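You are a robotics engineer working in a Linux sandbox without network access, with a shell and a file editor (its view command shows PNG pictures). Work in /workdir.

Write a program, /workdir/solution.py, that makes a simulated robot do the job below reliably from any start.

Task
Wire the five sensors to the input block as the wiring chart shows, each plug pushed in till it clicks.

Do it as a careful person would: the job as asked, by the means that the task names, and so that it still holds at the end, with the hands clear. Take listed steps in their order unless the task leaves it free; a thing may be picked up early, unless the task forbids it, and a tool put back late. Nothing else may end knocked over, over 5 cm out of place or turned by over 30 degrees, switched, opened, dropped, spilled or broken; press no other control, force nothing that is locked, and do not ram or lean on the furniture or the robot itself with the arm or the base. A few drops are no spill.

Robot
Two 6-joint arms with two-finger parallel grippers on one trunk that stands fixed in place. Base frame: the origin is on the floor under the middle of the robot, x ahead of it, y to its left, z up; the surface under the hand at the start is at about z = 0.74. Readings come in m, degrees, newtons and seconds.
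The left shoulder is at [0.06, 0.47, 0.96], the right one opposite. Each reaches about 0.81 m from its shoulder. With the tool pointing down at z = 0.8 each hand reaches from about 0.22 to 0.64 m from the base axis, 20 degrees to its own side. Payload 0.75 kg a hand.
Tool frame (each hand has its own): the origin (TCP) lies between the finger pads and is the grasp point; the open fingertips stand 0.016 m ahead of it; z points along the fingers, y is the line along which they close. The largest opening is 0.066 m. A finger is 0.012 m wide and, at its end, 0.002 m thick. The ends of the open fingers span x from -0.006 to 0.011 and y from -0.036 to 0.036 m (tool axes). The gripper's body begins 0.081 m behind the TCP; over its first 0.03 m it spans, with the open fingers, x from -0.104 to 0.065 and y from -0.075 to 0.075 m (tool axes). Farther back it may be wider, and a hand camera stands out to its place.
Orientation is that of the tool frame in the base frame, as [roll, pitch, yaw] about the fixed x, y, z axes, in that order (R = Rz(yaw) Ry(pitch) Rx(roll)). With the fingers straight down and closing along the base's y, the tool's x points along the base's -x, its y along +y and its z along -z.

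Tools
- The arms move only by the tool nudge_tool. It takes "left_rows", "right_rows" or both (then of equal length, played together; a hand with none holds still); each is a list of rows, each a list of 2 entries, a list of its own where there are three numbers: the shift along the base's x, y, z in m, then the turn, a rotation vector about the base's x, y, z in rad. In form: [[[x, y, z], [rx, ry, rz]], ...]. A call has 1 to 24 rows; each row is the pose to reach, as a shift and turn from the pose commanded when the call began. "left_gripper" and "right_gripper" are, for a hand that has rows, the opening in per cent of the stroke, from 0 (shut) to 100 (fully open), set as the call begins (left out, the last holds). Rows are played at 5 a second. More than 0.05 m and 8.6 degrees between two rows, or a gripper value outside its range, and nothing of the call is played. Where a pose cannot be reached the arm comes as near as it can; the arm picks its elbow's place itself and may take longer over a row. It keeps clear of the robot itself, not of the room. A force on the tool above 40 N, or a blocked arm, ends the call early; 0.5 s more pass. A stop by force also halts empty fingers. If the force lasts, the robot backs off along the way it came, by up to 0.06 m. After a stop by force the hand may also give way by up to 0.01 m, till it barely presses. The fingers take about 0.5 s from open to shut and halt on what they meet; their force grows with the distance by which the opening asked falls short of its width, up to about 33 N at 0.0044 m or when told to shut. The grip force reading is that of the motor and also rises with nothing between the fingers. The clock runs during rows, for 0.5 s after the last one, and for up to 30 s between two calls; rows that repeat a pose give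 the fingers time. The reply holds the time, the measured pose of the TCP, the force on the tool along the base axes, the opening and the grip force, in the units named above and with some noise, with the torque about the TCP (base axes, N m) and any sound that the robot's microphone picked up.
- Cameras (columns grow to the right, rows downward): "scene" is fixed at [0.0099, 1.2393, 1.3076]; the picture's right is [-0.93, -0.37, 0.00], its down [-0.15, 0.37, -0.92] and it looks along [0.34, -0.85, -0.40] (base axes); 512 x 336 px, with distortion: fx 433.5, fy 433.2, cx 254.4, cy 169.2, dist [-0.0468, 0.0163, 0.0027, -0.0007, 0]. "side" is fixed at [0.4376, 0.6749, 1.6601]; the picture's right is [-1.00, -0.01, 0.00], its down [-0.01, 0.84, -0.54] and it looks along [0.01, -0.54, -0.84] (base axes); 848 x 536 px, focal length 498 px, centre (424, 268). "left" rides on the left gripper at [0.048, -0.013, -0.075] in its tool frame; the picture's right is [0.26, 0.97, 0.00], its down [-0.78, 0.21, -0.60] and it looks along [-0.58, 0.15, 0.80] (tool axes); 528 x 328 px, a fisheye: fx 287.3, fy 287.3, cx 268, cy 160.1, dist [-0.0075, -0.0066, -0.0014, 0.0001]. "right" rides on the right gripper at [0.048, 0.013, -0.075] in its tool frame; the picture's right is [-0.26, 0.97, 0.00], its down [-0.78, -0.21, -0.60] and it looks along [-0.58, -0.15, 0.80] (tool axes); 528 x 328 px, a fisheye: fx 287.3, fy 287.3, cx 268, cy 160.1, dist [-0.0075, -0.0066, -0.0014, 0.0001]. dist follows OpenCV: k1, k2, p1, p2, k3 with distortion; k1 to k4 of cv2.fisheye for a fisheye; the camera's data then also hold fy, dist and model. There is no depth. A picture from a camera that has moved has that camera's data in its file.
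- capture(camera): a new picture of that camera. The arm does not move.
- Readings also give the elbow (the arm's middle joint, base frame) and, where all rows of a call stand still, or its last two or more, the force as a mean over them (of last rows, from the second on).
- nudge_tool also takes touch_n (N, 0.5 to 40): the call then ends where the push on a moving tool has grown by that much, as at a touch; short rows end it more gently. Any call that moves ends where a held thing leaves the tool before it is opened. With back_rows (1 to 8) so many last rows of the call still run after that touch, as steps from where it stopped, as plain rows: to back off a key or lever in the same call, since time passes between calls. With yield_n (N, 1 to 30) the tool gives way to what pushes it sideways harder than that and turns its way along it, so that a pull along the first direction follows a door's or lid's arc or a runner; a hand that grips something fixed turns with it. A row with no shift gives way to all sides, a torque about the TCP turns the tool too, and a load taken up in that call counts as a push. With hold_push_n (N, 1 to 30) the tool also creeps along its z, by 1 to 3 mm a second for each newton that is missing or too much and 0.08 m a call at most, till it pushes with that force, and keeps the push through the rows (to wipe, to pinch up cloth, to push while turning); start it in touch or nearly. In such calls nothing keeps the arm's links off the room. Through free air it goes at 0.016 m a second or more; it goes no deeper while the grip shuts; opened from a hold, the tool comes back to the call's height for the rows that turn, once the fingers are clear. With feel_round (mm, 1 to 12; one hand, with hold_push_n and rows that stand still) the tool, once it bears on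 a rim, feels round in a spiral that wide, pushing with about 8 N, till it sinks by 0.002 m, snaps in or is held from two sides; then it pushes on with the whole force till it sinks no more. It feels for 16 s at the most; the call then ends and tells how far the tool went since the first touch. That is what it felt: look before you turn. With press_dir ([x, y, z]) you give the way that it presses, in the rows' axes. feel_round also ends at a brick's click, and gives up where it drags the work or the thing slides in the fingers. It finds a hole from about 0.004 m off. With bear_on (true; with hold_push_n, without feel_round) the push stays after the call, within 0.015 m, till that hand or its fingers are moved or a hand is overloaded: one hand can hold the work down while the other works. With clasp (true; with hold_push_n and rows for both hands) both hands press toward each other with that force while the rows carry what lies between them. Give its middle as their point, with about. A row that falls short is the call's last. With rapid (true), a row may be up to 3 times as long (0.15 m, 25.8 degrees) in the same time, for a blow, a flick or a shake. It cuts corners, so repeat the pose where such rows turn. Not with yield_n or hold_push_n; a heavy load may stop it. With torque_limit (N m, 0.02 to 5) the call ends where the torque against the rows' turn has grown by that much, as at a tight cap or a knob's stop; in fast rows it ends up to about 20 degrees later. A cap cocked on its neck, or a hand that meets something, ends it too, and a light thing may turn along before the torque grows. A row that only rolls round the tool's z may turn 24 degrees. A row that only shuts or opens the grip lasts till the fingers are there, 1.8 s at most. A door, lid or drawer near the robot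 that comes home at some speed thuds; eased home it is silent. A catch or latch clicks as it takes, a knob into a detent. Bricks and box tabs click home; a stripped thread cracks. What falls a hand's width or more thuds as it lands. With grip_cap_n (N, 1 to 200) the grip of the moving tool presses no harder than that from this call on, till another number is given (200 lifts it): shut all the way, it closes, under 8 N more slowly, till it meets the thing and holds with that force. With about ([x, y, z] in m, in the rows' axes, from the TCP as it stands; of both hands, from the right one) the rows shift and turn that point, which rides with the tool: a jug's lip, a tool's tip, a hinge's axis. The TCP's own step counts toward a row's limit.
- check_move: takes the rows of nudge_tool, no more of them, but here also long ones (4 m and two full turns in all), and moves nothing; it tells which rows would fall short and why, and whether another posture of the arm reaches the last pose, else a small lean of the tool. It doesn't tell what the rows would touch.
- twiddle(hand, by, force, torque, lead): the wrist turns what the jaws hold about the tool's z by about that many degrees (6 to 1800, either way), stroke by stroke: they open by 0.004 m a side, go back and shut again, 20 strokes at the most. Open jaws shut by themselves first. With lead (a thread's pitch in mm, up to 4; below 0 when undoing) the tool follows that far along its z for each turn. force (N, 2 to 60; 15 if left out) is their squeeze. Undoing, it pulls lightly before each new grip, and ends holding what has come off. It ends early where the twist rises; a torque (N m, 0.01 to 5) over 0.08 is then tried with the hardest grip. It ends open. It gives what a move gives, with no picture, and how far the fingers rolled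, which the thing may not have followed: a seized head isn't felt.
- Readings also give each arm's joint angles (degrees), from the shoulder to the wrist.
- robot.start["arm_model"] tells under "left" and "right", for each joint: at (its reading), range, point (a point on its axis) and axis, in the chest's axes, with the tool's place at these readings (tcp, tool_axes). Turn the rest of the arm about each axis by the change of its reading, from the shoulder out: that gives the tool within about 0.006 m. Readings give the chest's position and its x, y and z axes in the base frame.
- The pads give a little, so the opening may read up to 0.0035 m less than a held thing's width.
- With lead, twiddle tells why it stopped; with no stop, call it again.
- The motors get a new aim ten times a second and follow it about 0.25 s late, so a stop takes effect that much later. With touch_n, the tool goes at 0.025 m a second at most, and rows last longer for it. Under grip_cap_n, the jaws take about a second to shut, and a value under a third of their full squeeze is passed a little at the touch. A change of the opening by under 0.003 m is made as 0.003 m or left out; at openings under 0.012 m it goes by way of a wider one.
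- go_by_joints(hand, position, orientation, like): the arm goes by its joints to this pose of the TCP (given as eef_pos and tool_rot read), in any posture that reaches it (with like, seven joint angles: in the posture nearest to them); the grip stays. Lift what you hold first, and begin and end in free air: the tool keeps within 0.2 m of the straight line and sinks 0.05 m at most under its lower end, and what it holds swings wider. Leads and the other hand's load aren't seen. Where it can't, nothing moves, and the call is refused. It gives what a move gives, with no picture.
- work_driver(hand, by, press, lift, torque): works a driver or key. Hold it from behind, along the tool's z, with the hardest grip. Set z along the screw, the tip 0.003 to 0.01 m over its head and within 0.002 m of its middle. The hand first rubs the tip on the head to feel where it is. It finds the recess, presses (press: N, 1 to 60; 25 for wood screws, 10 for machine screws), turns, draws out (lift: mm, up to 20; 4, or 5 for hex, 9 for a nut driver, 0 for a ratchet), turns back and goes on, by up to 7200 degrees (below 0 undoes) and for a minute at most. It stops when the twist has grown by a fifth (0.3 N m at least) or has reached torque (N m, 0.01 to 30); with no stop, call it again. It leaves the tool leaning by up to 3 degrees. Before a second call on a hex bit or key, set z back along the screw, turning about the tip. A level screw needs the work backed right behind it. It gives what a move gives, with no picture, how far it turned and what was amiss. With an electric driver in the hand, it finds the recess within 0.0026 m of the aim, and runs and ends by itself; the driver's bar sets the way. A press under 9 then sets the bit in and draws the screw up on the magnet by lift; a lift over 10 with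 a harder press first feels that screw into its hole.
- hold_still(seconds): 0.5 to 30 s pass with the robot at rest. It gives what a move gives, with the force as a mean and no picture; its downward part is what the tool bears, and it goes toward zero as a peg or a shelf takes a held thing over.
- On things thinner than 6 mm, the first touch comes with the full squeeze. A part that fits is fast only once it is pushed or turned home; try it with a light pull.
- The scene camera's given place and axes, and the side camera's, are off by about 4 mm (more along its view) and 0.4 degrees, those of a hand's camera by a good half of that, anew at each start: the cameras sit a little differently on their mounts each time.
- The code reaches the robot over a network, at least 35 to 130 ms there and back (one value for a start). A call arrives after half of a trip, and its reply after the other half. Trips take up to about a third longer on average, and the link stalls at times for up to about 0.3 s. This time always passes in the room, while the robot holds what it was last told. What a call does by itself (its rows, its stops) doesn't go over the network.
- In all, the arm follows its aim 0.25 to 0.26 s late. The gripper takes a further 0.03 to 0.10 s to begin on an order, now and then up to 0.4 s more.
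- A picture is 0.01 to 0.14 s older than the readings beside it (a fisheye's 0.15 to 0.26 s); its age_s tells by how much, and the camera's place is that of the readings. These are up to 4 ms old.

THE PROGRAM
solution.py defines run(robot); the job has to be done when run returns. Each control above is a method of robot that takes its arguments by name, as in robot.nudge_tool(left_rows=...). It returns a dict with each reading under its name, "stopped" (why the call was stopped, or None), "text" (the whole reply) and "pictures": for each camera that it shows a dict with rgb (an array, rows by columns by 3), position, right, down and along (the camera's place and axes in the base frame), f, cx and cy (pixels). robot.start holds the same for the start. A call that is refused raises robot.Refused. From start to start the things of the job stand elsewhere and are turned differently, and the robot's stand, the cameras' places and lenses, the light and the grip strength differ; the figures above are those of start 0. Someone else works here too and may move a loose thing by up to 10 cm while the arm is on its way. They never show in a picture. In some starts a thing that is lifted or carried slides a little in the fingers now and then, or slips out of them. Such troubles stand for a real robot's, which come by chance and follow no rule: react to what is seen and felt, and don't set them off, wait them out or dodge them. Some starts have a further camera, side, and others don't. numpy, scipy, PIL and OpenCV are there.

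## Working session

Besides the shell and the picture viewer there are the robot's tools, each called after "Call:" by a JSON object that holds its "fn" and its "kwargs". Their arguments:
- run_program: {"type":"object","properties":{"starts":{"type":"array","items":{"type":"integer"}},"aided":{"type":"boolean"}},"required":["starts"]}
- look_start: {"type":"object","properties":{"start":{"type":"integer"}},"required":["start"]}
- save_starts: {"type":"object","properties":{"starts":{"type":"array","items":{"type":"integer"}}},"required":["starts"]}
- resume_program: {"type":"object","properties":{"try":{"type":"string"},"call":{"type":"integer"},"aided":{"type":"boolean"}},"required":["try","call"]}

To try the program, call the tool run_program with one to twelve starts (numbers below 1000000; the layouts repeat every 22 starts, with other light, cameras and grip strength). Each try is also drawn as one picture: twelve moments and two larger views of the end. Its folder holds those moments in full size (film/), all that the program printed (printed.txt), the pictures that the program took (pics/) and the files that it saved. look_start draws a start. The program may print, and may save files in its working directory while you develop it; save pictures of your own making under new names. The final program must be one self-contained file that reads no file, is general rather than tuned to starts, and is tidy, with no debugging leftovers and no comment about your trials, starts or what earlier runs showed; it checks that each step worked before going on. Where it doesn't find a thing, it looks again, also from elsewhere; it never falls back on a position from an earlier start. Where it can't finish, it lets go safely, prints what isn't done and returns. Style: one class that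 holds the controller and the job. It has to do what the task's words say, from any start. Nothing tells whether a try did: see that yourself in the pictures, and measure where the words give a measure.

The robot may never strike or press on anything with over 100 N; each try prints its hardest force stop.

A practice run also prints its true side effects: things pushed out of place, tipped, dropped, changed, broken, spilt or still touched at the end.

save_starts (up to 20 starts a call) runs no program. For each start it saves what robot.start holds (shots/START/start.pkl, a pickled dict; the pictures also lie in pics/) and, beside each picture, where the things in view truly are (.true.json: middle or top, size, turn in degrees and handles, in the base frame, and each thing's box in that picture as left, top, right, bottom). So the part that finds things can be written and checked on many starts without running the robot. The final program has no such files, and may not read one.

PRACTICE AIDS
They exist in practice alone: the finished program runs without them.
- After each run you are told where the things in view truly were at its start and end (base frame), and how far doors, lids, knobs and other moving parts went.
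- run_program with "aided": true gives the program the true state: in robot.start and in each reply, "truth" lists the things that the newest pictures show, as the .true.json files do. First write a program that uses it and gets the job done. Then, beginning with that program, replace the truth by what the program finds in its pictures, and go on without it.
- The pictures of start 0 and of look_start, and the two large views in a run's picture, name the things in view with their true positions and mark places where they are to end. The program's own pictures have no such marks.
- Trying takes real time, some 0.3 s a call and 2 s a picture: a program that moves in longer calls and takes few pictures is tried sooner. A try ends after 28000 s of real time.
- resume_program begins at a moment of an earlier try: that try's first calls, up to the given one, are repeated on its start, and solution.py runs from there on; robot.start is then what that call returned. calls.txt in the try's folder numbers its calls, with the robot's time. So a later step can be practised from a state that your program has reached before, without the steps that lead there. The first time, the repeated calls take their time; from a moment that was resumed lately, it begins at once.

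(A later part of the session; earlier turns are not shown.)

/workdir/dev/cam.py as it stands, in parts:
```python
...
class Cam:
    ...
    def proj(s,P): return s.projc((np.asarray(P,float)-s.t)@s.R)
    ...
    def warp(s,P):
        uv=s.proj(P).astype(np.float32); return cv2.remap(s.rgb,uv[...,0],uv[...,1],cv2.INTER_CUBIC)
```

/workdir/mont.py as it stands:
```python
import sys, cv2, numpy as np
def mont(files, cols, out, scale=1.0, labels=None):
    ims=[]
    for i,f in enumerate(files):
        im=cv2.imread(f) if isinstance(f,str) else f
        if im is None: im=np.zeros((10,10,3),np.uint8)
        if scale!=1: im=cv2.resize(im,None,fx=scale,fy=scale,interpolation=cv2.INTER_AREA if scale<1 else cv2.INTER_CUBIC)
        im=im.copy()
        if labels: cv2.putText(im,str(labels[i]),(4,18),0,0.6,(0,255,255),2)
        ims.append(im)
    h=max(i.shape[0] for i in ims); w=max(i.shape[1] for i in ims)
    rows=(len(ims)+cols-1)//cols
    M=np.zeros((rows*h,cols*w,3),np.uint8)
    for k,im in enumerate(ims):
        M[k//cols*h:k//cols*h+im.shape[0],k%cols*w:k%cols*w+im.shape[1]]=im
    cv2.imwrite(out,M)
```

View /workdir/v/a.png

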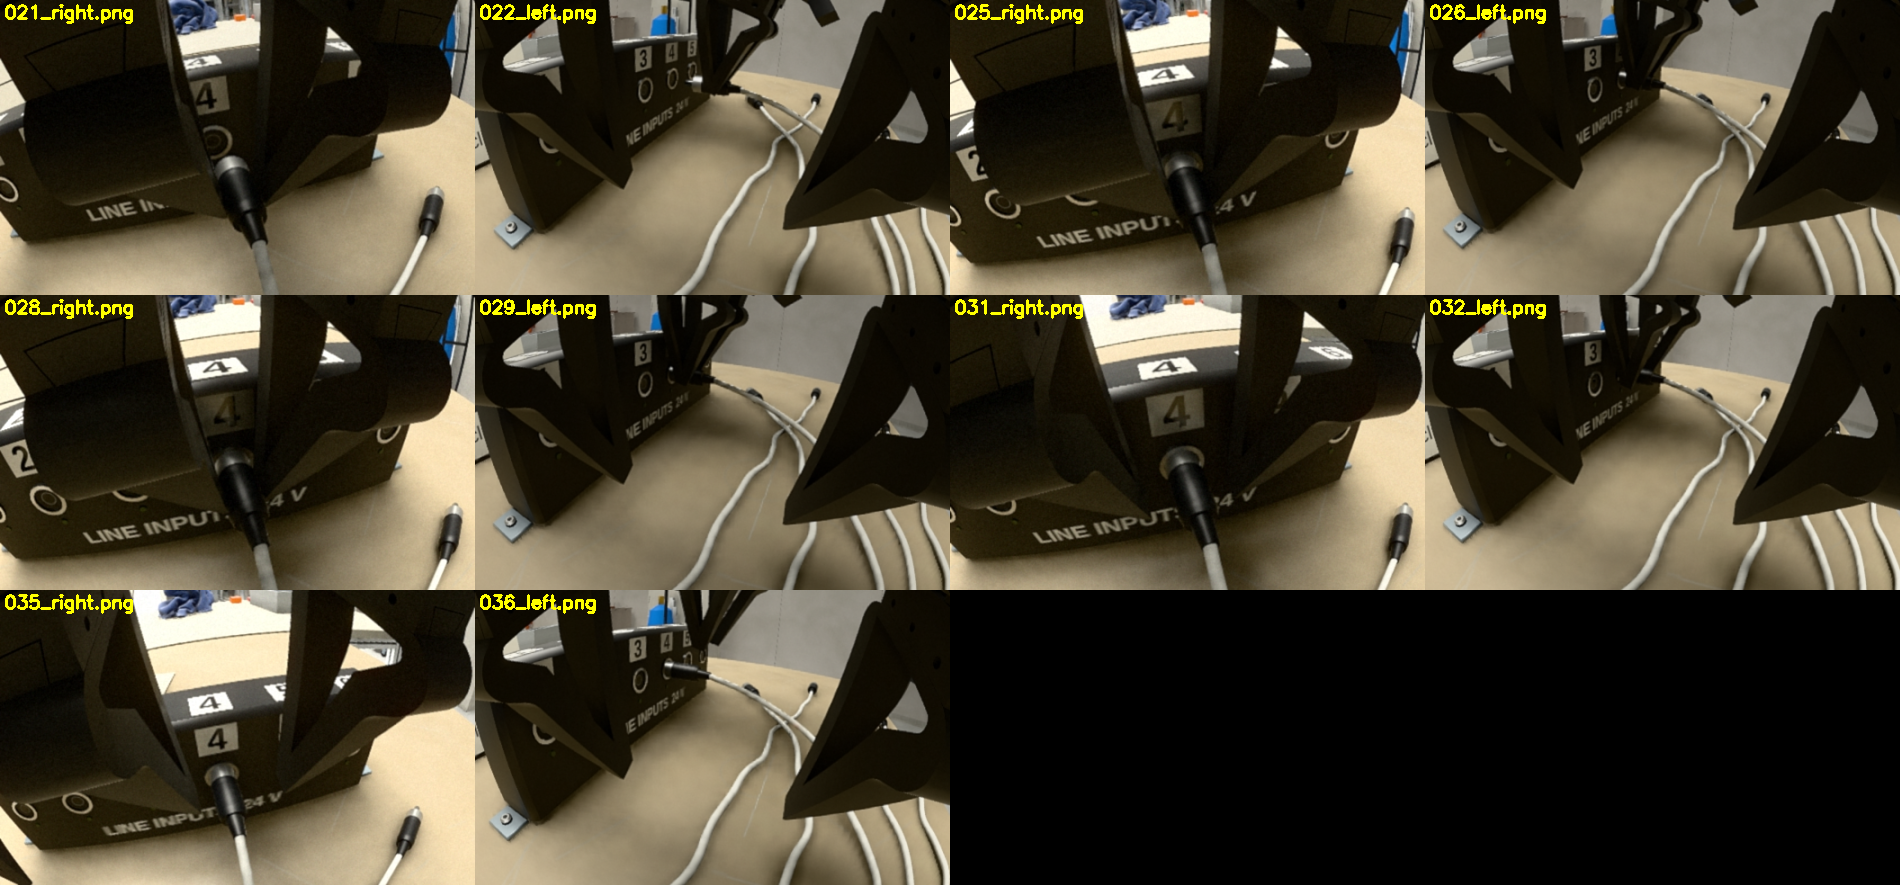

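```bash
cd /workdir; cat > dev/kin.py <<'E'
import numpy as np
from scipy.spatial.transform import Rotation as Rot
IDX=[0,1,3,4,5,6]
def rod(w):
    th=np.linalg.norm(w); K=np.array([[0,-w[2],w[1]],[w[2],0,-w[0]],[-w[1],w[0],0]])
    if th<1e-9: return np.eye(3)+K
    return np.eye(3)+np.sin(th)/th*K+(1-np.cos(th))/th**2*K@K
class Kin:
    def __init__(s,m,chest=(0,0,0.96)):
        s.q0=np.radians(m['at'])[IDX]; s.P=np.array(m['point'])[IDX]+chest; s.W=np.array(m['axis'])[IDX]; s.W/=np.linalg.norm(s.W,axis=1)[:,None]
        s.p0=np.array(m['tcp'])+chest; u,_,vt=np.linalg.svd(np.array(m['tool_axes']).T); s.R0=u@vt
    def fk(s,q):
        R=np.eye(3);t=np.zeros(3);Ws=[];Ps=[]
        for w,p,a in zip(s.W,s.P,q-s.q0):
            Ws.append(R@w);Ps.append(R@p+t)
            Q=rod(w*a); t=t+R@(p-Q@p); R=R@Q
        p=R@s.p0+t; Ws=np.array(Ws);Ps=np.array(Ps)
        J=np.vstack([np.cross(Ws,p-Ps).T,Ws.T])
        return p,R@s.R0,J,Ps
    def ik(s,p,R,q):
        q=q.copy()
        for _ in range(30):
            p1,R1,J,_=s.fk(q); e=np.r_[p-p1,Rot.from_matrix(R@R1.T).as_rotvec()]
            if np.abs(e).max()<1e-7: break
            q+=np.linalg.solve(J.T@J+1e-8*np.eye(6),J.T@e)
        return q
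E
python3 - <<'E'
import sys; sys.path.insert(0,'dev')
import pickle
from kin import *
np.set_printoptions(precision=2,suppress=True,linewidth=200)
for st in (0,2):
  D=pickle.load(open(f'runs/004_start{st}/log.pkl','rb'))
  for h in ('left',) if st==0 else ('right',):
    K=Kin(D['model'][h]); qp=K.q0
    for m in D['moves']:
        r=m['r']; q=np.radians(r[h+'_joint angles'])[IDX]; p,R,J,_=K.fk(q)
        Rm=Rot.from_euler('xyz',r[h+'_tool_rot'],degrees=True).as_matrix()
        qm=K.ik(np.array(r[h+'_eef_pos']),Rm,q); qc=K.ik(*m['cmd'][h],q)
        tau=J.T@np.r_[r[h+'_ft_force'],r[h+'_moment']]
        print((p-r[h+'_eef_pos'])*1e3,'dq',np.round(np.degrees(qm-qp)).astype(int),'cmd-q',np.degrees(qc-qm),'tau',tau); qp=qm
E
```

```text
[-0.16  0.38 -0.43] dq [-12 -12  27   0 -16 -12] cmd-q [-0.31 -0.56  0.62 -0.15 -0.55 -0.17] tau [-0.16  0.12 -1.73 -0.18 -1.06  0.01]
[-0.21  0.2  -0.37] dq [-16  -5   5   1   0 -36] cmd-q [ 0.57 -0.34  0.65 -0.9  -0.54  0.86] tau [-0.18 -0.09 -1.75 -0.18 -1.23  0.02]
[-0.02 -0.11  0.15] dq [ 28  12 -12  -1   0  68] cmd-q [-0.55  0.67 -1.14  0.28  0.4  -0.51] tau [-0.14  0.21  1.92 -0.02  1.01 -0.03]
[ 0.37  0.24 -0.2 ] dq [-15   4  15   0 -19 -35] cmd-q [ 0.12  1.08 -0.47 -0.23 -0.08  0.04] tau [-0.01 -0.63 -0.57 -0.15  0.11 -0.05]
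[ 0.04 -0.12  0.23] dq [-14  -3   5   0  -1 -35] cmd-q [ 0.8  -0.06  0.07 -0.74 -0.52  1.09] tau [ 0.08  0.2  -1.76 -0.05 -1.13 -0.04]
[-0.44 -0.2  -0.02] dq [ 26  10 -14  -1   3  66] cmd-q [ 0.18  0.87 -0.9   0.19  0.14  0.19] tau [-0.49  0.35  1.88 -0.15  0.95  0.01]
[-0.09 -0.27 -0.06] dq [-13   1   7  -5 -17 -29] cmd-q [ 0.12  1.52 -0.26 -0.38 -0.6   0.1 ] tau [ 0.11 -1.12 -0.81  0.08  0.02  0.06]
[-0.23  0.39  0.05] dq [-15  -2   5  10  -2 -42] cmd-q [ 0.34 -0.29  0.31 -1.19 -0.95  1.43] tau [ 0.32  0.1  -2.11  0.06 -1.35 -0.06]
[-0.08 -0.48  0.35] dq [ 28  10 -15 -15   9  77] cmd-q [-0.56  0.74 -1.02  0.37  0.45 -0.63] tau [-0.02  0.39  2.17  0.25  1.11  0.05]
[-0.22  0.13 -0.12] dq [ -7  -4  27 -40 -35  14] cmd-q [-0.51 -0.04 -0.19  0.03 -0.05 -0.17] tau [-0.1   0.65 -1.51 -0.05 -0.43  0.08]
[0.43 0.05 0.27] dq [ -23   -4    6  102   -7 -140] cmd-q [ 0.44  0.27 -0.55 -2.83 -1.02  3.14] tau [ 0.15 -0.12 -1.67  0.02 -0.53 -0.06]
[-0.1  -0.11 -0.01] dq [  7   0   0 -37  -4  50] cmd-q [  30.5    12.04  -22.04  484.15  -39.61 -428.57] tau [-0.09  0.39  1.27  0.02  0.54  0.03]
[ 0.14 -0.17 -0.06] dq [-21   9 -19  21  24 -56] cmd-q [   30.3      1.7     -3.53 -1495.48    -6.09  1550.03] tau [ 0.45 -0.12  1.37  0.05  0.72  0.1 ]
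[ 0.28 -0.15  0.08] dq [ -5   1  -3   0   6 -11] cmd-q [ 18.87  -2.47   4.23 -21.02 -15.56  54.39] tau [ 0.56  0.15  1.85 -0.2   0.89 -0.02]
[-0.05 -0.16 -0.14] dq [ 33  -1   2 -49 -16 114] cmd-q [ 15.22   8.56 -16.09 -13.96  19.5   43.6 ] tau [-0.87  0.22  1.88  0.02  0.85  0.07]
[0.34 0.11 0.09] dq [ -3  -8  17 -46 -15  34] cmd-q [   21.35    -3.72    10.85 -1131.67    21.82  1157.57] tau [ 0.04  0.46 -1.6   0.02 -0.3   0.05]
[-0.11 -0.   -0.18] dq [-3  0  1 -4 -3 -1] cmd-q [   -9.99    -7.96    17.97 -1223.65    20.51  1207.91] tau [ 0.08  0.45 -1.57 -0.08 -0.15 -0.08]
[ 0.23  0.22 -0.15] dq [ 33  15 -29  19  43  43] cmd-q [  7.66  -7.75  17.61 -20.59  -0.57  20.77] tau [-0.56  0.05  1.51  0.11  0.82 -0.08]
[-0.14 -0.06  0.  ] dq [-37  -2 -21  51  31 -47] cmd-q [ -0.1  -15.57  21.39  -6.25 -14.78  -5.13] tau [ 0.01  0.49  2.43 -0.21  1.39  0.  ]
[ 0.09  0.07 -0.01] dq [-2 -2  6  5 -9 40] cmd-q [  1.68 -13.19  15.41 -10.84  -6.07  -0.42] tau [-0.1   0.51 -1.96  0.   -1.44 -0.02]
[-0.   -0.1  -0.11] dq [  0   7   4   1 -12  -3] cmd-q [  1.71 -10.65  16.19 -12.26  -8.27   2.23] tau [ 0.23 -0.92 -0.65  0.03  0.06 -0.06]
[ 0.12 -0.07  0.29] dq [ 11  -2   6 -23   2  25] cmd-q [  3.48  -9.79  15.11 -12.8   -3.42   5.3 ] tau [ 0.29  0.68 -1.33  0.16 -1.2   0.08]
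[ 0.17 -0.39 -0.04] dq [ -3  11 -17   0   5  -4] cmd-q [  2.55  -9.28  17.14 -12.74  -6.07   4.16] tau [-0.03  0.24  1.92  0.16  1.16  0.  ]
[-0.03 -0.11 -0.13] dq [-14 -20   6  36  12 -29] cmd-q [  0.33 -14.14  14.    -9.24  -5.49  -4.16] tau [-0.27  0.71 -1.3   0.01 -1.44  0.01]
[-0.03 -0.19  0.36] dq [ 10  19 -32 -22  38 -72] cmd-q [ -3.17 -20.23  28.43  -0.17 -19.03 -10.53] tau [-0.07  0.51  2.3  -0.01  1.49  0.  ]
[-0.02  0.16 -0.04] dq [-1 -9 12  0 -3  0] cmd-q [-0.21 -1.07  0.84  0.   -0.63 -0.31] tau [-0.34 -0.32 -2.91 -0.2  -2.05  0.  ]
[ 0.18 -0.26  0.03] dq [  5  15 -25   0   9  25] cmd-q [-0.01  0.88 -1.44  0.45  0.86  0.13] tau [0.25 1.57 3.36 0.14 2.47 0.01]
[ 0.17 -0.27  0.38] dq [-12 -28  44   1 -15 -52] cmd-q [ 0.29 -0.21 -0.2  -0.59 -0.07  0.09] tau [ 0.26 -0.16 -2.5   0.06 -1.55 -0.02]
[ 0.19  0.2  -0.12] dq [  4  19  -9   0 -10  24] cmd-q [ 0.17  1.07 -1.15 -0.31 -0.04  0.37] tau [0.01 0.98 2.58 0.08 1.64 0.01]
[-0.3  -0.1  -0.03] dq [  6  15 -25  -1  10  25] cmd-q [-0.    0.17 -0.17  0.39  0.1   0.34] tau [0.46 1.59 3.58 0.14 2.46 0.  ]
[-0.1   0.48 -0.01] dq [-13 -23  40   1 -16 -53] cmd-q [ 0.26 -0.94  0.69 -0.85 -0.5   0.62] tau [-0.09  0.22 -2.22 -0.07 -1.47 -0.01]
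[-0.08 -0.48 -0.16] dq [  5  15 -17  -9  -5  28] cmd-q [ 0.24  0.97 -1.49 -0.42  0.7   0.67] tau [-0.04  0.42  2.56  0.16  1.85  0.  ]
[0.14 0.38 0.62] dq [  6  17 -30  -2  18  25] cmd-q [-0.16  0.99 -1.94  0.37  0.86 -0.  ] tau [-0.39  1.16  3.14  0.14  2.48 -0.03]
[0.29 0.3  0.38] dq [-15 -26  48   7 -28 -54] cmd-q [ 0.15 -0.54 -0.44 -1.26  0.2   0.91] tau [ 0.2   0.47 -2.47 -0.03 -1.62 -0.02]
[-0.35 -0.21 -0.04] dq [ 15  10  -2 -29 -10  56] cmd-q [-0.02  1.16 -1.3  -0.14  0.34  0.58] tau [-0.31 -0.39  1.89  0.31  1.33  0.07]
[0.11 0.18 0.47] dq [  6  16 -31   4  24  15] cmd-q [ 0.12  1.4  -2.41  0.58  1.17  0.16] tau [-1.02  1.09  3.08  0.2   2.08 -0.03]
[0.09 0.08 0.06] dq [-17 -26  51  -1 -44 -42] cmd-q [ 0.23  0.03 -0.28 -1.95 -0.08  1.91] tau [ 0.64  1.09 -1.41 -0.1  -0.83 -0.09]
[0.13 0.14 0.17] dq [  3  16 -34   9  25   9] cmd-q [ 0.21  0.98 -1.61 -0.11  1.01  0.68] tau [-0.79  0.4   2.19 -0.08  1.34 -0.08]
[ 0.05 -0.11  0.  ] dq [  7  18 -36   0  25  20] cmd-q [-0.05  1.17 -2.19  0.55  0.98  0.19] tau [-0.88  2.05  3.89  0.24  2.95 -0.03]
[-0.14  0.32  0.08] dq [-17 -28  56  10 -41 -53] cmd-q [ 0.27 -0.09 -1.05 -1.29  0.43  1.07] tau [ 0.31  1.07 -1.74 -0.06 -1.09 -0.05]
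[ 0.14 -0.07 -0.11] dq [ 27  -3   6 -50  12  84] cmd-q [ 0.28  1.5  -1.83  0.84  0.77  0.  ] tau [-0.52  0.03  1.93  0.49  0.75  0.02]
[-0.15  0.38  0.38] dq [  5  18 -35  16  26  -1] cmd-q [-0.04  1.65 -2.81  1.42  1.27 -0.4 ] tau [-1.91  0.23  2.2   0.1   1.77 -0.04]
[-0.25  0.14  0.35] dq [-16 -28  57 -53 -47  15] cmd-q [ 0.08 -0.27  0.23 -0.05  0.6   0.71] tau [ 0.77  0.31 -1.7  -0.21 -0.32  0.05]
[ 0.13 -0.09  0.15] dq [-19   3 -38  97  46 -45] cmd-q [-0.46  0.67 -0.51  0.75 -0.04 -0.56] tau [ 0.08  0.44  2.63 -0.06  1.53 -0.03]
[-0.14 -0.12  0.31] dq [ 0  0  0  0  1 45] cmd-q [-0.43  0.37 -0.09  1.21 -0.96 -0.69] tau [ 0.1   0.56  2.58 -0.02  1.42 -0.05]
[ 0.11 -0.57  0.08] dq [  0   7   4   0 -12   0] cmd-q [-0.49  0.67  0.44  1.2  -1.44 -1.07] tau [-0.2  -1.26 -0.52 -0.1   0.26 -0.02]
[-0.61 -0.21 -0.4 ] dq [ 10   4  -3 -15  15  17] cmd-q [-0.5   0.32  0.16  0.93 -1.27 -0.38] tau [-0.56  0.4   2.64  0.21  1.56  0.02]
[ 0.31 -0.01 -0.2 ] dq [ -5  10 -14  -1   3  -6] cmd-q [-0.7   0.81 -1.03  0.99 -0.43 -0.81] tau [-0.54  0.54  2.65  0.24  1.68  0.03]
[-0.25  0.1   0.14] dq [-10 -28  15  30  -7 -21] cmd-q [-0.94 -0.67  0.82  1.86 -1.03 -1.92] tau [-0.82 -0.   -2.72 -0.17 -1.88 -0.03]
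[-0.09 -0.12 -0.19] dq [  0  15 -24  -2  32 -85] cmd-q [ 0.38  0.43 -0.17 -0.44 -0.24 -0.31] tau [ 0.37  0.85  2.64 -0.03  1.55 -0.02]
```

```bash
cd /workdir; cat > dev/face.py <<'E'
import numpy as np, cv2
TABLE=0.74; SOCKZ=0.79
COL={'yellow':(190,145,30),'red':(165,35,25),'blue':(25,80,170),'green':(25,130,60),'white':(185,180,165)}
DEV={'block':dict(n=6,pitch=0.042),'rail':dict(n=5,pitch=0.05)}
def slots(k): d=DEV[k]; return (np.arange(d['n'])-(d['n']-1)/2)*d['pitch']
def face_pts(pose,u,v,w=0):
    x,y,a=pose[:3]; u,v,w=np.broadcast_arrays(u,v,w)
    return np.stack([x+u*np.sin(a)+w*np.cos(a),y-u*np.cos(a)+w*np.sin(a),SOCKZ+v],-1)
def paint(kind,u,v):
    im=np.zeros(u.shape+(3,),np.float32); im[:]=(185,160,120)
    if kind=='block':
        im[(abs(u)<0.127)&(v>-0.048)&(v<0.05)]=35
    for i,c in enumerate(slots(kind)):
        r=np.hypot(u-c,v)
        if kind=='block':
            im[(abs(u-c)<0.0105)&(abs(v-0.024)<0.009)]=150
        else:
            im[(abs(u-c)<0.019)&(v>-0.027)&(v<0.045)]=list(COL.values())[i]
            im[(abs(u-c)<0.0165)&(abs(v-0.022)<0.007)]=150
            im[r<0.003]=40
        im[(r>0.008)&(r<0.010)]=170
    return im
def coarse(cam,mask,kind,yr):
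    res=0.002; best=(-1,)
    u,v=np.meshgrid(np.arange(-.14,.1401,res/2),np.arange(.036,-.0561,-res/2))
    T=cv2.resize(paint(kind,u,v),None,fx=.5,fy=.5,interpolation=cv2.INTER_AREA); T=cv2.GaussianBlur(T,(0,0),0.8)
    U,V=np.meshgrid(np.arange(-.36,.36,res),np.arange(.08,-.1,-res))
    for x in np.arange(0.44,0.70,0.02):
        for a in np.radians(np.arange(-16,17,4)):
            P=face_pts((x,yr,a),U,V); im=cam.warp(P).astype(np.float32)
            s=cv2.matchTemplate(im,T,cv2.TM_CCOEFF_NORMED)
            _,m,_,(j,i)=cv2.minMaxLoc(s)
            if m>best[0]:
                c=face_pts((x,yr,a),U[0,j]+.14,V[i,0]-.036); best=(m,c,a)
    return best
def peak(s):
    _,m,_,(j,i)=cv2.minMaxLoc(s)
    if not(0<i<s.shape[0]-1 and 0<j<s.shape[1]-1): return -1,j,i
    f=lambda a,b,c:0.5*(a-c)/min(a-2*b+c,-1e-9)
    return m,j+f(*s[i,j-1:j+2]),i+f(*s[i-1:i+2,j])
def feats(cam,mask,kind,pose,rad,off=(0,0)):
    out=[];res=0.0005
    for i,c in enumerate(slots(kind)):
        for name,v0,hw,hh in (('ring',0,0.013,0.013),('label',0.024,0.0145,0.011) if kind=='block' else ('label',0.022,0.019,0.010)):
            n,m,k=int(hw/res),int(hh/res),int(rad/res)
            U,V=np.meshgrid(np.arange(-n-k,n+k+1)*res+c+off[0],np.arange(m+k,-m-k-1,-1)*res+v0+off[1])
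            uv=cam.proj(face_pts(pose,U,V)).astype(np.float32)
            im=cv2.remap(cam.rgb,uv[...,0],uv[...,1],cv2.INTER_CUBIC).astype(np.float32).min(-1)
            ok=cv2.remap(mask,uv[...,0],uv[...,1],cv2.INTER_NEAREST)
            su=np.linalg.norm(uv[m+k,n+k+1]-uv[m+k,n+k]); sv=np.linalg.norm(uv[m+k+1,n+k]-uv[m+k,n+k])
            if min(su,sv)<0.2: continue
            u,v=np.meshgrid(np.arange(-n*3-1,n*3+2)*res/3+c,np.arange(m*3+1,-m*3-2,-1)*res/3+v0)
            T=cv2.resize(paint(kind,u,v).min(-1),(2*n+1,2*m+1),interpolation=cv2.INTER_AREA); T=cv2.GaussianBlur(T,(0,0),0.7/su,sigmaY=0.7/sv)
            sc,j,ii=peak(cv2.matchTemplate(im,T,cv2.TM_CCOEFF_NORMED))
            if sc<0.55 or ok[int(ii):int(ii)+2*m+1,int(j):int(j)+2*n+1].mean()<0.95: continue
            du,dv=(j-k)*res+off[0],-(ii-k)*res+off[1]
            out.append((kind,i,name,cam.proj(face_pts(pose,c+du,v0+dv)),sc,du,dv))
    return out
E
cat > dev/t1.py <<'E'
import sys; sys.path.insert(0,'dev')
import pickle, time
from face import *; from cam import Cam
np.set_printoptions(precision=3,suppress=True,linewidth=200)
for st in (0,2,3):
    D=pickle.load(open(f'runs/004_start{st}/log.pkl','rb'))
    for h,kind,yr in (('left','rail',0.33),('right','block',-0.12)):
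        L=[e for e in D['log'] if e['cam']==h]
        mx=np.percentile([e['pic']['rgb'].max(-1) for e in L],80,axis=0); mask=(mx>90).astype(np.uint8)
        cv2.imwrite(f'v/mask_{h}_{st}.png',mask*255)
        for e in L[:6]:
            t=time.time(); b=coarse(Cam(e['pic']),mask,kind,yr); print(st,h,round(b[0],2),b[1],round(np.degrees(b[2])),round(time.time()-t,2))
E
python3 dev/t1.py; python3 - <<'E'
import json
for s in (0,22):
    print([t['centre'] for t in json.load(open(f'/workdir/shots/{s}/pics/000_side.true.json'))['things'] if t['name']=='sensor plug'][:4])
E
```

```text
0 left 0.55 [0.538 0.356 0.784] 4 0.63
0 left 0.52 [0.538 0.356 0.796] 4 0.65
0 left 0.53 [0.538 0.358 0.78 ] 4 0.66
0 left 0.55 [0.558 0.362 0.774] 4 0.69
0 left 0.53 [0.558 0.36  0.782] 4 0.69
0 left 0.52 [0.538 0.358 0.784] 4 0.67
0 right 0.75 [ 0.56  -0.11   0.786] 0 0.69
0 right 0.68 [ 0.56  -0.108  0.788] 0 0.69
0 right 0.81 [ 0.56  -0.11   0.786] 0 0.68
0 right 0.61 [ 0.56  -0.108  0.786] 0 0.63
0 right 0.61 [ 0.56  -0.106  0.788] 0 0.63
0 right 0.8 [ 0.56  -0.11   0.786] 0 0.67
2 left 0.43 [0.538 0.336 0.784] 16 0.62
2 left 0.48 [0.542 0.344 0.764] -8 0.6
2 left 0.49 [0.582 0.346 0.748] -8 0.63
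2 left 0.41 [0.452 0.496 0.764] -4 0.63
2 left 0.38 [0.523 0.166 0.746] 8 0.62
2 left 0.45 [0.584 0.358 0.756] -8 0.63
2 right 0.64 [ 0.52  -0.124  0.78 ] 0 0.69
2 right 0.7 [ 0.52  -0.128  0.782] 0 0.68
2 right 0.79 [ 0.52  -0.12   0.776] 0 0.66
2 right 0.51 [ 0.52  -0.12   0.782] 0 0.65
2 right 0.61 [ 0.52  -0.124  0.784] 0 0.64
2 right 0.54 [ 0.52  -0.116  0.78 ] 0 0.67
3 left 0.38 [0.476 0.156 0.746] -8 0.66
3 left 0.34 [0.506 0.115 0.814] 12 0.63
3 left 0.4 [0.527 0.144 0.824] -16 0.66
3 left 0.37 [0.452 0.508 0.746] -4 0.69
3 left 0.39 [0.52  0.146 0.756] 0 0.65
3 left 0.38 [0.546 0.142 0.746] -16 0.6
3 right 0.59 [ 0.542 -0.249  0.822] -8 0.61
3 right 0.73 [ 0.56  -0.252  0.804] 0 0.61
3 right 0.55 [ 0.58  -0.26   0.794] 0 0.61
3 right 0.62 [ 0.56  -0.252  0.802] 0 0.61
3 right 0.54 [ 0.56 -0.25  0.8 ] 0 0.61
3 right 0.57 [ 0.569 -0.256  0.796] 4 0.61
[[0.396, 0.426, 0.746], [0.34, -0.238, 0.746], [0.346, 0.498, 0.747], [0.387, -0.158, 0.747]]
[[0.396, 0.426, 0.746], [0.34, -0.238, 0.746], [0.346, 0.498, 0.747], [0.387, -0.158, 0.747]]
```

```bash
cd /workdir; cat >> dev/face.py <<'E'
def chroma(im,ref):
    l=np.log((im+12)/(ref+12)).astype(np.float32); return np.dstack([l[...,0]-l[...,1],l[...,2]-l[...,1]])
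def coarse2(cam,mask,kind,yr):
    res=0.003; best=(-1,)
    u,v=np.meshgrid(np.arange(-.141,.1411,res/3),np.arange(.036,-.0541,-res/3))
    T=cv2.resize(paint(kind,u,v),None,fx=1/3,fy=1/3,interpolation=cv2.INTER_AREA); T=cv2.GaussianBlur(T,(0,0),0.6)
    rgb=cam.rgb.astype(np.float32); ref=np.median(rgb[mask>0],0)
    if kind=='rail': F=chroma(rgb,ref); T=chroma(T,np.array([185,160,120.]))
    else: F=rgb.mean(-1); T=T.mean(-1)
    F[mask==0]=0 if kind=='rail' else 0.5*ref.mean()
    U,V=np.meshgrid(np.arange(-.4,.4,res),np.arange(.08,-.1,-res))
    for x in np.arange(0.44,0.70,0.02):
        for a in np.radians(np.arange(-16,17,4)):
            uv=cam.proj(face_pts((x,yr,a),U,V)).astype(np.float32); im=cv2.remap(F,uv[...,0],uv[...,1],cv2.INTER_LINEAR)
            s=cv2.matchTemplate(im,T,cv2.TM_CCOEFF_NORMED)
            _,m,_,(j,i)=cv2.minMaxLoc(s)
            if m>best[0]:
                c=face_pts((x,yr,a),U[0,j]+.141,V[i,0]-.036); best=(m,c,a)
    return best
E
sed -i 's/b=coarse(/b=coarse2(/; s/L\[:6\]/L[:4]/' dev/t1.py; python3 dev/t1.py
```

```text
0 left 0.85 [0.538 0.355 0.786] 4 0.28
0 left 0.86 [0.538 0.355 0.795] 4 0.27
0 left 0.82 [0.538 0.358 0.78 ] 4 0.27
0 left 0.83 [0.538 0.358 0.789] 4 0.27
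0 right 0.84 [ 0.56  -0.11   0.786] 0 0.09
0 right 0.82 [ 0.56  -0.11   0.789] 0 0.09
0 right 0.82 [ 0.56  -0.113  0.786] 0 0.09
0 right 0.75 [ 0.56  -0.11   0.786] 0 0.09
2 left 0.81 [0.521 0.337 0.804] -8 0.26
2 left 0.86 [0.522 0.346 0.786] -8 0.25
2 left 0.77 [0.54  0.331 0.795] -4 0.25
2 left 0.83 [0.52  0.331 0.795] -8 0.25
2 right 0.78 [ 0.52  -0.125  0.78 ] 0 0.09
2 right 0.75 [ 0.52  -0.128  0.78 ] 0 0.09
2 right 0.8 [ 0.52  -0.122  0.777] 0 0.09
2 right 0.69 [ 0.52  -0.122  0.783] 0 0.09
3 left 0.67 [0.59  0.193 0.78 ] -4 0.26
3 left 0.74 [0.59  0.193 0.768] -4 0.26
3 left 0.58 [0.58  0.19  0.798] 0 0.26
3 left 0.6 [0.561 0.191 0.795] -8 0.26
3 right 0.65 [ 0.56  -0.254  0.81 ] 0 0.09
3 right 0.74 [ 0.56  -0.254  0.804] 0 0.09
3 right 0.6 [ 0.58  -0.26   0.792] 0 0.09
3 right 0.65 [ 0.56  -0.251  0.801] 0 0.09
```

```bash
cd /workdir; cat > dev/t2.py <<'E'
import sys; sys.path.insert(0,'dev')
import pickle, time, copy
from face import *; from cam import Cam; from kin import *
from scipy.optimize import least_squares
np.set_printoptions(precision=2,suppress=True,linewidth=200)
def grav(K,q):
    p,R,J,Ps=K.fk(q); W=J[3:].T
    cs=[((Ps[1]+Ps[2])/2,0.8,1),((Ps[2]+Ps[3])/2,0.45,2),(Ps[4],0.3,3),((Ps[5]*2+p)/3,0.7,5)]
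    return np.array([sum(W[j]@np.cross(c-Ps[j],[0,0,-9.81*m]) for c,m,l in cs if l>=j) for j in range(6)])
def corrected(e,th):
    K=e['K']; c=copy.copy(e['c'])
    dq=th[:6]+th[6:12]*e['g']+th[18:24]*e['s']
    p1,R1,_,_=K.fk(e['q']+dq); Q=R1@e['R'].T
    c.t=p1+Q@(c.t-e['p'])+R1@th[12:15]; c.R=Q@c.R@rod(th[15:18]); return c
OUT={}
for st in (0,2,3):
    D=pickle.load(open(f'runs/004_start{st}/log.pkl','rb'))
    for h,kind,yr in (('left','rail',0.33),('right','block',-0.12)):
        L=[e for e in D['log'] if e['cam']==h]; K=Kin(D['model'][h])
        mx=np.percentile([e['pic']['rgb'].max(-1) for e in L],80,axis=0); mask=(mx>90).astype(np.uint8)
        qp=K.q0
        for e in L:
            e['K']=K; e['c']=Cam(e['pic']); e['q']=np.radians(e['r'][h+'_joint angles'])[IDX]; e['p'],e['R'],_,_=K.fk(e['q']); e['g']=grav(K,e['q']); e['s']=np.tanh((e['q']-qp)/0.03); qp=e['q']
        m,c,a=coarse2(L[1]['c'],mask,kind,yr); pose=np.array([c[0],c[1],a]); th=np.zeros(24)
        x=np.r_[pose,th,DEV[kind]['pitch'],0.024 if kind=='block' else 0.022,0]
        for it,(n,rad,sb) in enumerate([(2,0.015,1e-5),(6,0.015,1e-5),(12,0.012,1e-5),(25,0.01,1e-5),(25,0.006,1e-5),(25,0.005,0.01)]):
            for e in L: e['f']=[]
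            for e in L[:n]: e['f']=feats(corrected(e,x[3:27]),mask,kind,x[:3],rad,(0,c[2]-SOCKZ) if it==0 else (0,0))
            sig=np.r_[[0.04]*6,[0.004]*3,[0.02]*3,[0.002]*3,[0.004]*3,[sb]*6]
            def res(x,raw=False):
                r=[]
                for e in L:
                    if not e['f']: continue
                    cc=corrected(e,x[3:27]); lab=np.array([f[2]=='label' for f in e['f']])
                    P=face_pts(x[:3],(np.array([f[1] for f in e['f']])-(DEV[kind]['n']-1)/2)*x[27],lab*x[28],lab*x[29])
                    r.append((cc.proj(P)-[f[3] for f in e['f']]).ravel())
                if raw: return r
                return np.r_[np.concatenate(r),x[3:27]/sig,(x[27:]-[DEV[kind]['pitch'],0.023,0])/(0.0001 if it<3 else 0.003)]
            x=least_squares(res,x,loss='soft_l1',x_scale=0.01).x
            if it>=4:
                r=res(x,True); print(st,h,'n',sum(map(len,r))//2,'med',np.median(np.abs(np.concatenate(r))).round(2),'rms per pic',np.array([np.sqrt(np.mean(a**2)) for a in r]).round(1))
        print('  pose',x[:2]*1e3,np.degrees(x[2]).round(1),'off',np.degrees(x[3:9]),'comp',np.degrees(x[9:15]),'cam',x[15:18]*1e3,np.degrees(x[18:21]),'back',np.degrees(x[21:27]),'struct',x[27:]*1e3)
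        OUT[st,h]=(x,[corrected(e,x[3:27]) for e in L],mask,[e['f'] for e in L])
print(L[0]['g'])
pickle.dump(OUT,open('dev/ba.pkl','wb'))
E
time python3 dev/t2.py
```

```text
0 left n 153 med 0.55 rms per pic [0.6 0.8 0.9 1.1 1.1 1.1 1.3 1.2 1.4 1.5 1.4 1.8 1.7 1.4 1.1 1.5 1.6 1.5 1.6 1.4]
0 left n 148 med 0.56 rms per pic [0.6 0.7 0.9 1.1 1.  1.1 1.2 1.2 1.2 1.2 1.3 1.2 1.4 1.2 1.1 1.5 1.5 1.4 1.6 1.5]
  pose [571.5  353.28] 1.1 off [-0.   -0.05  0.11 -2.3  -2.54 -1.92] comp [-0.    0.01 -0.02 -0.12 -0.03 -0.  ] cam [-3.47 -2.12  0.46] [0.04 0.13 0.16] back [-0.06 -0.02  0.02 -0.12  0.07 -0.03] struct [51.32 22.73  1.42]
0 right n 204 med 0.16 rms per pic [0.3 0.1 0.2 0.1 0.2 0.2 0.2 0.3 0.2 0.3 0.4 0.4 0.3 0.3 0.4 0.6 0.4 0.6 0.2 0.2 0.4]
0 right n 204 med 0.15 rms per pic [0.3 0.1 0.1 0.1 0.2 0.2 0.2 0.3 0.2 0.3 0.3 0.5 0.3 0.3 0.5 0.6 0.3 0.6 0.2 0.3 0.4]
  pose [ 564.66 -102.82] 0.2 off [ 0.   -0.04 -0.26  0.21 -0.89  0.01] comp [-0.    0.01  0.09  0.12 -0.18  0.  ] cam [-3.08  1.26 -0.02] [-0.09  0.01 -0.01] back [-0.01  0.    0.01 -0.04 -0.01 -0.01] struct [42.11 22.5   1.73]
2 left n 123 med 0.54 rms per pic [0.6 1.  0.8 0.9 1.2 1.2 1.5 1.1 1.4 1.8 1.5 1.5 1.6 2.7 1.2 1.  1.4 1.3 1.7 1.  0.9]
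2 left n 124 med 0.47 rms per pic [0.6 1.  0.8 0.9 1.2 1.  1.4 1.  0.9 1.6 1.4 1.5 1.3 2.6 1.4 0.9 1.3 1.1 1.8 1.  1. ]
  pose [499.85 335.18] -1.1 off [ 0.   -1.2   0.71  3.36  1.47  2.55] comp [0.   0.13 0.03 0.19 0.35 0.  ] cam [ 1.58  0.23 -0.72] [-0.1   0.05  0.01] back [-0.03 -0.02  0.02  0.01  0.06  0.01] struct [51.06 21.9   1.96]
2 right n 171 med 0.17 rms per pic [0.2 0.1 0.1 0.2 0.2 0.2 0.2 0.3 0.2 0.4 0.4 0.4 0.4 0.5 0.6 0.3 0.3 0.4 0.2 0.3 0.5 0.3 0.2]
2 right n 171 med 0.16 rms per pic [0.1 0.1 0.1 0.2 0.2 0.2 0.2 0.4 0.2 0.4 0.4 0.4 0.4 0.5 0.6 0.3 0.3 0.4 0.1 0.3 0.5 0.3 0.2]
  pose [ 521.54 -105.1 ] -0.2 off [ 0.    0.17 -0.26 -0.04 -1.9  -1.41] comp [ 0.    0.01 -0.02 -0.11 -0.25  0.  ] cam [0.91 0.18 0.38] [ 0.15 -0.16 -0.13] back [-0.   -0.01 -0.02 -0.01 -0.01  0.01] struct [42.01 22.39  1.74]
3 left n 53 med 0.59 rms per pic [1.1 0.8 0.7 1.2 0.8 0.9 3.3 0.9 1.  1.2 0.8 1.3 1.6 0.2 1.6 0.4 1.6 1.1 0.4 0.6]
3 left n 48 med 0.44 rms per pic [1.  0.7 0.7 0.8 0.6 0.6 3.4 0.4 1.  1.5 0.7 0.4 1.7 0.3 1.5 0.8 1.1 0.4 0.2 0.6]
  pose [563.49 184.34] 0.0 off [ 0.    1.24 -0.76  2.63  1.78  0.49] comp [ 0.   -0.11 -0.09  0.33 -0.27  0.  ] cam [-1.15  0.9   0.07] [-0.11 -0.05 -0.05] back [-0.01 -0.05  0.06 -0.05  0.07  0.08] struct [51.76 23.32  0.67]
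3 right n 150 med 0.16 rms per pic [0.1 0.2 0.1 0.2 0.2 0.2 0.2 0.3 0.3 0.3 0.2 0.4 0.4 0.2 0.6 0.4 0.5 0.5 0.2 0.3 0.1 0.2]
3 right n 150 med 0.16 rms per pic [0.2 0.2 0.1 0.2 0.2 0.2 0.2 0.3 0.2 0.3 0.2 0.4 0.4 0.2 0.6 0.4 0.3 0.4 0.2 0.3 0.1 0.2]
  pose [ 553.04 -244.26] 1.2 off [ 0.   -0.24 -0.07  3.15  1.79 -2.64] comp [-0.    0.01  0.02  0.13  0.02  0.  ] cam [-1.36 -1.04 -1.46] [-0.11  0.15  0.08] back [ 0.01 -0.    0.02 -0.01 -0.    0.05] struct [41.98 22.42  1.61]
[0.   6.2  3.39 0.   0.01 0.  ]
real	0m49.411s
user	0m54.127s
sys	0m0.327s
```

```bash
cd /workdir; cat > dev/t3.py <<'E'
import sys; sys.path.insert(0,'dev'); sys.path.insert(0,'.')
import pickle
from face import *; from cam import Cam
from mont import mont
np.set_printoptions(precision=2,suppress=True,linewidth=200)
O=pickle.load(open('dev/ba.pkl','rb')); ims=[]
for (st,h),(x,cs,mask,fs) in O.items():
    F=[f for g in fs for f in g]
    for nm in ('ring','label'):
        print(st,h,nm,[np.round(1e3*np.median([f[5:] for f in F if f[1]==i and f[2]==nm] or [[0,0]],0),1).tolist() for i in range(6)])
    if (st,h) not in ((0,'left'),(2,'left'),(0,'right')): continue
    U,V=np.meshgrid(np.arange(-.15,.15,.0002),np.arange(.06,-.055,-.0002)); acc=0;ws=0
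    for c in cs[6:18]:
        uv=c.proj(face_pts(x[:3],U,V,0.001)).astype(np.float32); w=cv2.remap(cv2.erode(mask,np.ones((5,5))),uv[...,0],uv[...,1],cv2.INTER_NEAREST)*np.hypot(*np.gradient(uv[...,0]))**2
        acc=acc+w[...,None]*c.warp(face_pts(x[:3],U,V,0.001)); ws=ws+w
    im=(acc/(ws[...,None]+1e-9)).astype(np.uint8)[...,::-1].copy()
    for k in range(0,1500,50): cv2.line(im,(k,0),(k,8),(0,0,255))
    for k in range(0,575,50): cv2.line(im,(0,k),(8,k),(0,0,255))
    ims.append(im)
mont(ims,1,'v/a.png')
E
python3 dev/t3.py
```

```text
0 left ring [[-3.5999999046325684, -0.10000000149011612], [-2.0, 0.20000000298023224], [-0.4000000059604645, -0.20000000298023224], [1.100000023841858, -0.4000000059604645], [2.5999999046325684, 0.30000001192092896], [0.0, 0.0]]
0 left label [[0.10000000149011612, 2.0], [-1.7000000476837158, 1.5], [1.7000000476837158, 1.2999999523162842], [3.5999999046325684, 1.100000023841858], [2.9000000953674316, 3.200000047683716], [0.0, 0.0]]
0 right ring [[-0.30000001192092896, 0.20000000298023224], [-0.20000000298023224, 0.0], [-0.10000000149011612, 0.0], [-0.0, -0.10000000149011612], [0.10000000149011612, -0.10000000149011612], [0.10000000149011612, -0.10000000149011612]]
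0 right label [[0.4000000059604645, 0.10000000149011612], [0.20000000298023224, -0.5], [0.0, -0.699999988079071], [-0.20000000298023224, -0.5], [-0.5, -0.4000000059604645], [-0.5, -0.4000000059604645]]
2 left ring [[-3.4000000953674316, -0.10000000149011612], [-1.7999999523162842, -0.0], [-0.5, -0.0], [0.8999999761581421, -0.0], [1.399999976158142, 2.200000047683716], [0.0, 0.0]]
2 left label [[1.0, 1.5], [-1.600000023841858, 1.7000000476837158], [1.2999999523162842, 1.399999976158142], [3.700000047683716, 1.7000000476837158], [-0.0, 3.9000000953674316], [0.0, 0.0]]
2 right ring [[-0.10000000149011612, -0.20000000298023224], [-0.0, -0.10000000149011612], [0.0, -0.10000000149011612], [0.0, 0.0], [-0.0, -0.0], [-0.10000000149011612, -0.20000000298023224]]
2 right label [[-0.10000000149011612, 0.10000000149011612], [0.20000000298023224, 0.0], [0.10000000149011612, -0.20000000298023224], [-0.30000001192092896, -0.20000000298023224], [-0.4000000059604645, -0.10000000149011612], [-0.6000000238418579, 0.30000001192092896]]
3 left ring [[-4.599999904632568, -0.10000000149011612], [-2.200000047683716, -0.20000000298023224], [-0.20000000298023224, -0.6000000238418579], [2.5, -0.30000001192092896], [2.0999999046325684, -0.5], [0.0, 0.0]]
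3 left label [[-1.600000023841858, 1.7999999523162842], [-0.4000000059604645, 2.200000047683716], [-0.30000001192092896, 2.200000047683716], [0.0, 0.0], [2.4000000953674316, 3.0], [0.0, 0.0]]
3 right ring [[-0.0, -0.10000000149011612], [-0.10000000149011612, -0.10000000149011612], [-0.10000000149011612, 0.0], [-0.10000000149011612, -0.20000000298023224], [-0.10000000149011612, -0.30000001192092896], [-0.20000000298023224, -0.20000000298023224]]
3 right label [[-0.10000000149011612, -0.5], [-0.30000001192092896, -0.5], [-0.5, -0.30000001192092896], [-1.100000023841858, 0.10000000149011612], [-1.2999999523162842, 0.10000000149011612], [-1.399999976158142, 0.30000001192092896]]
```

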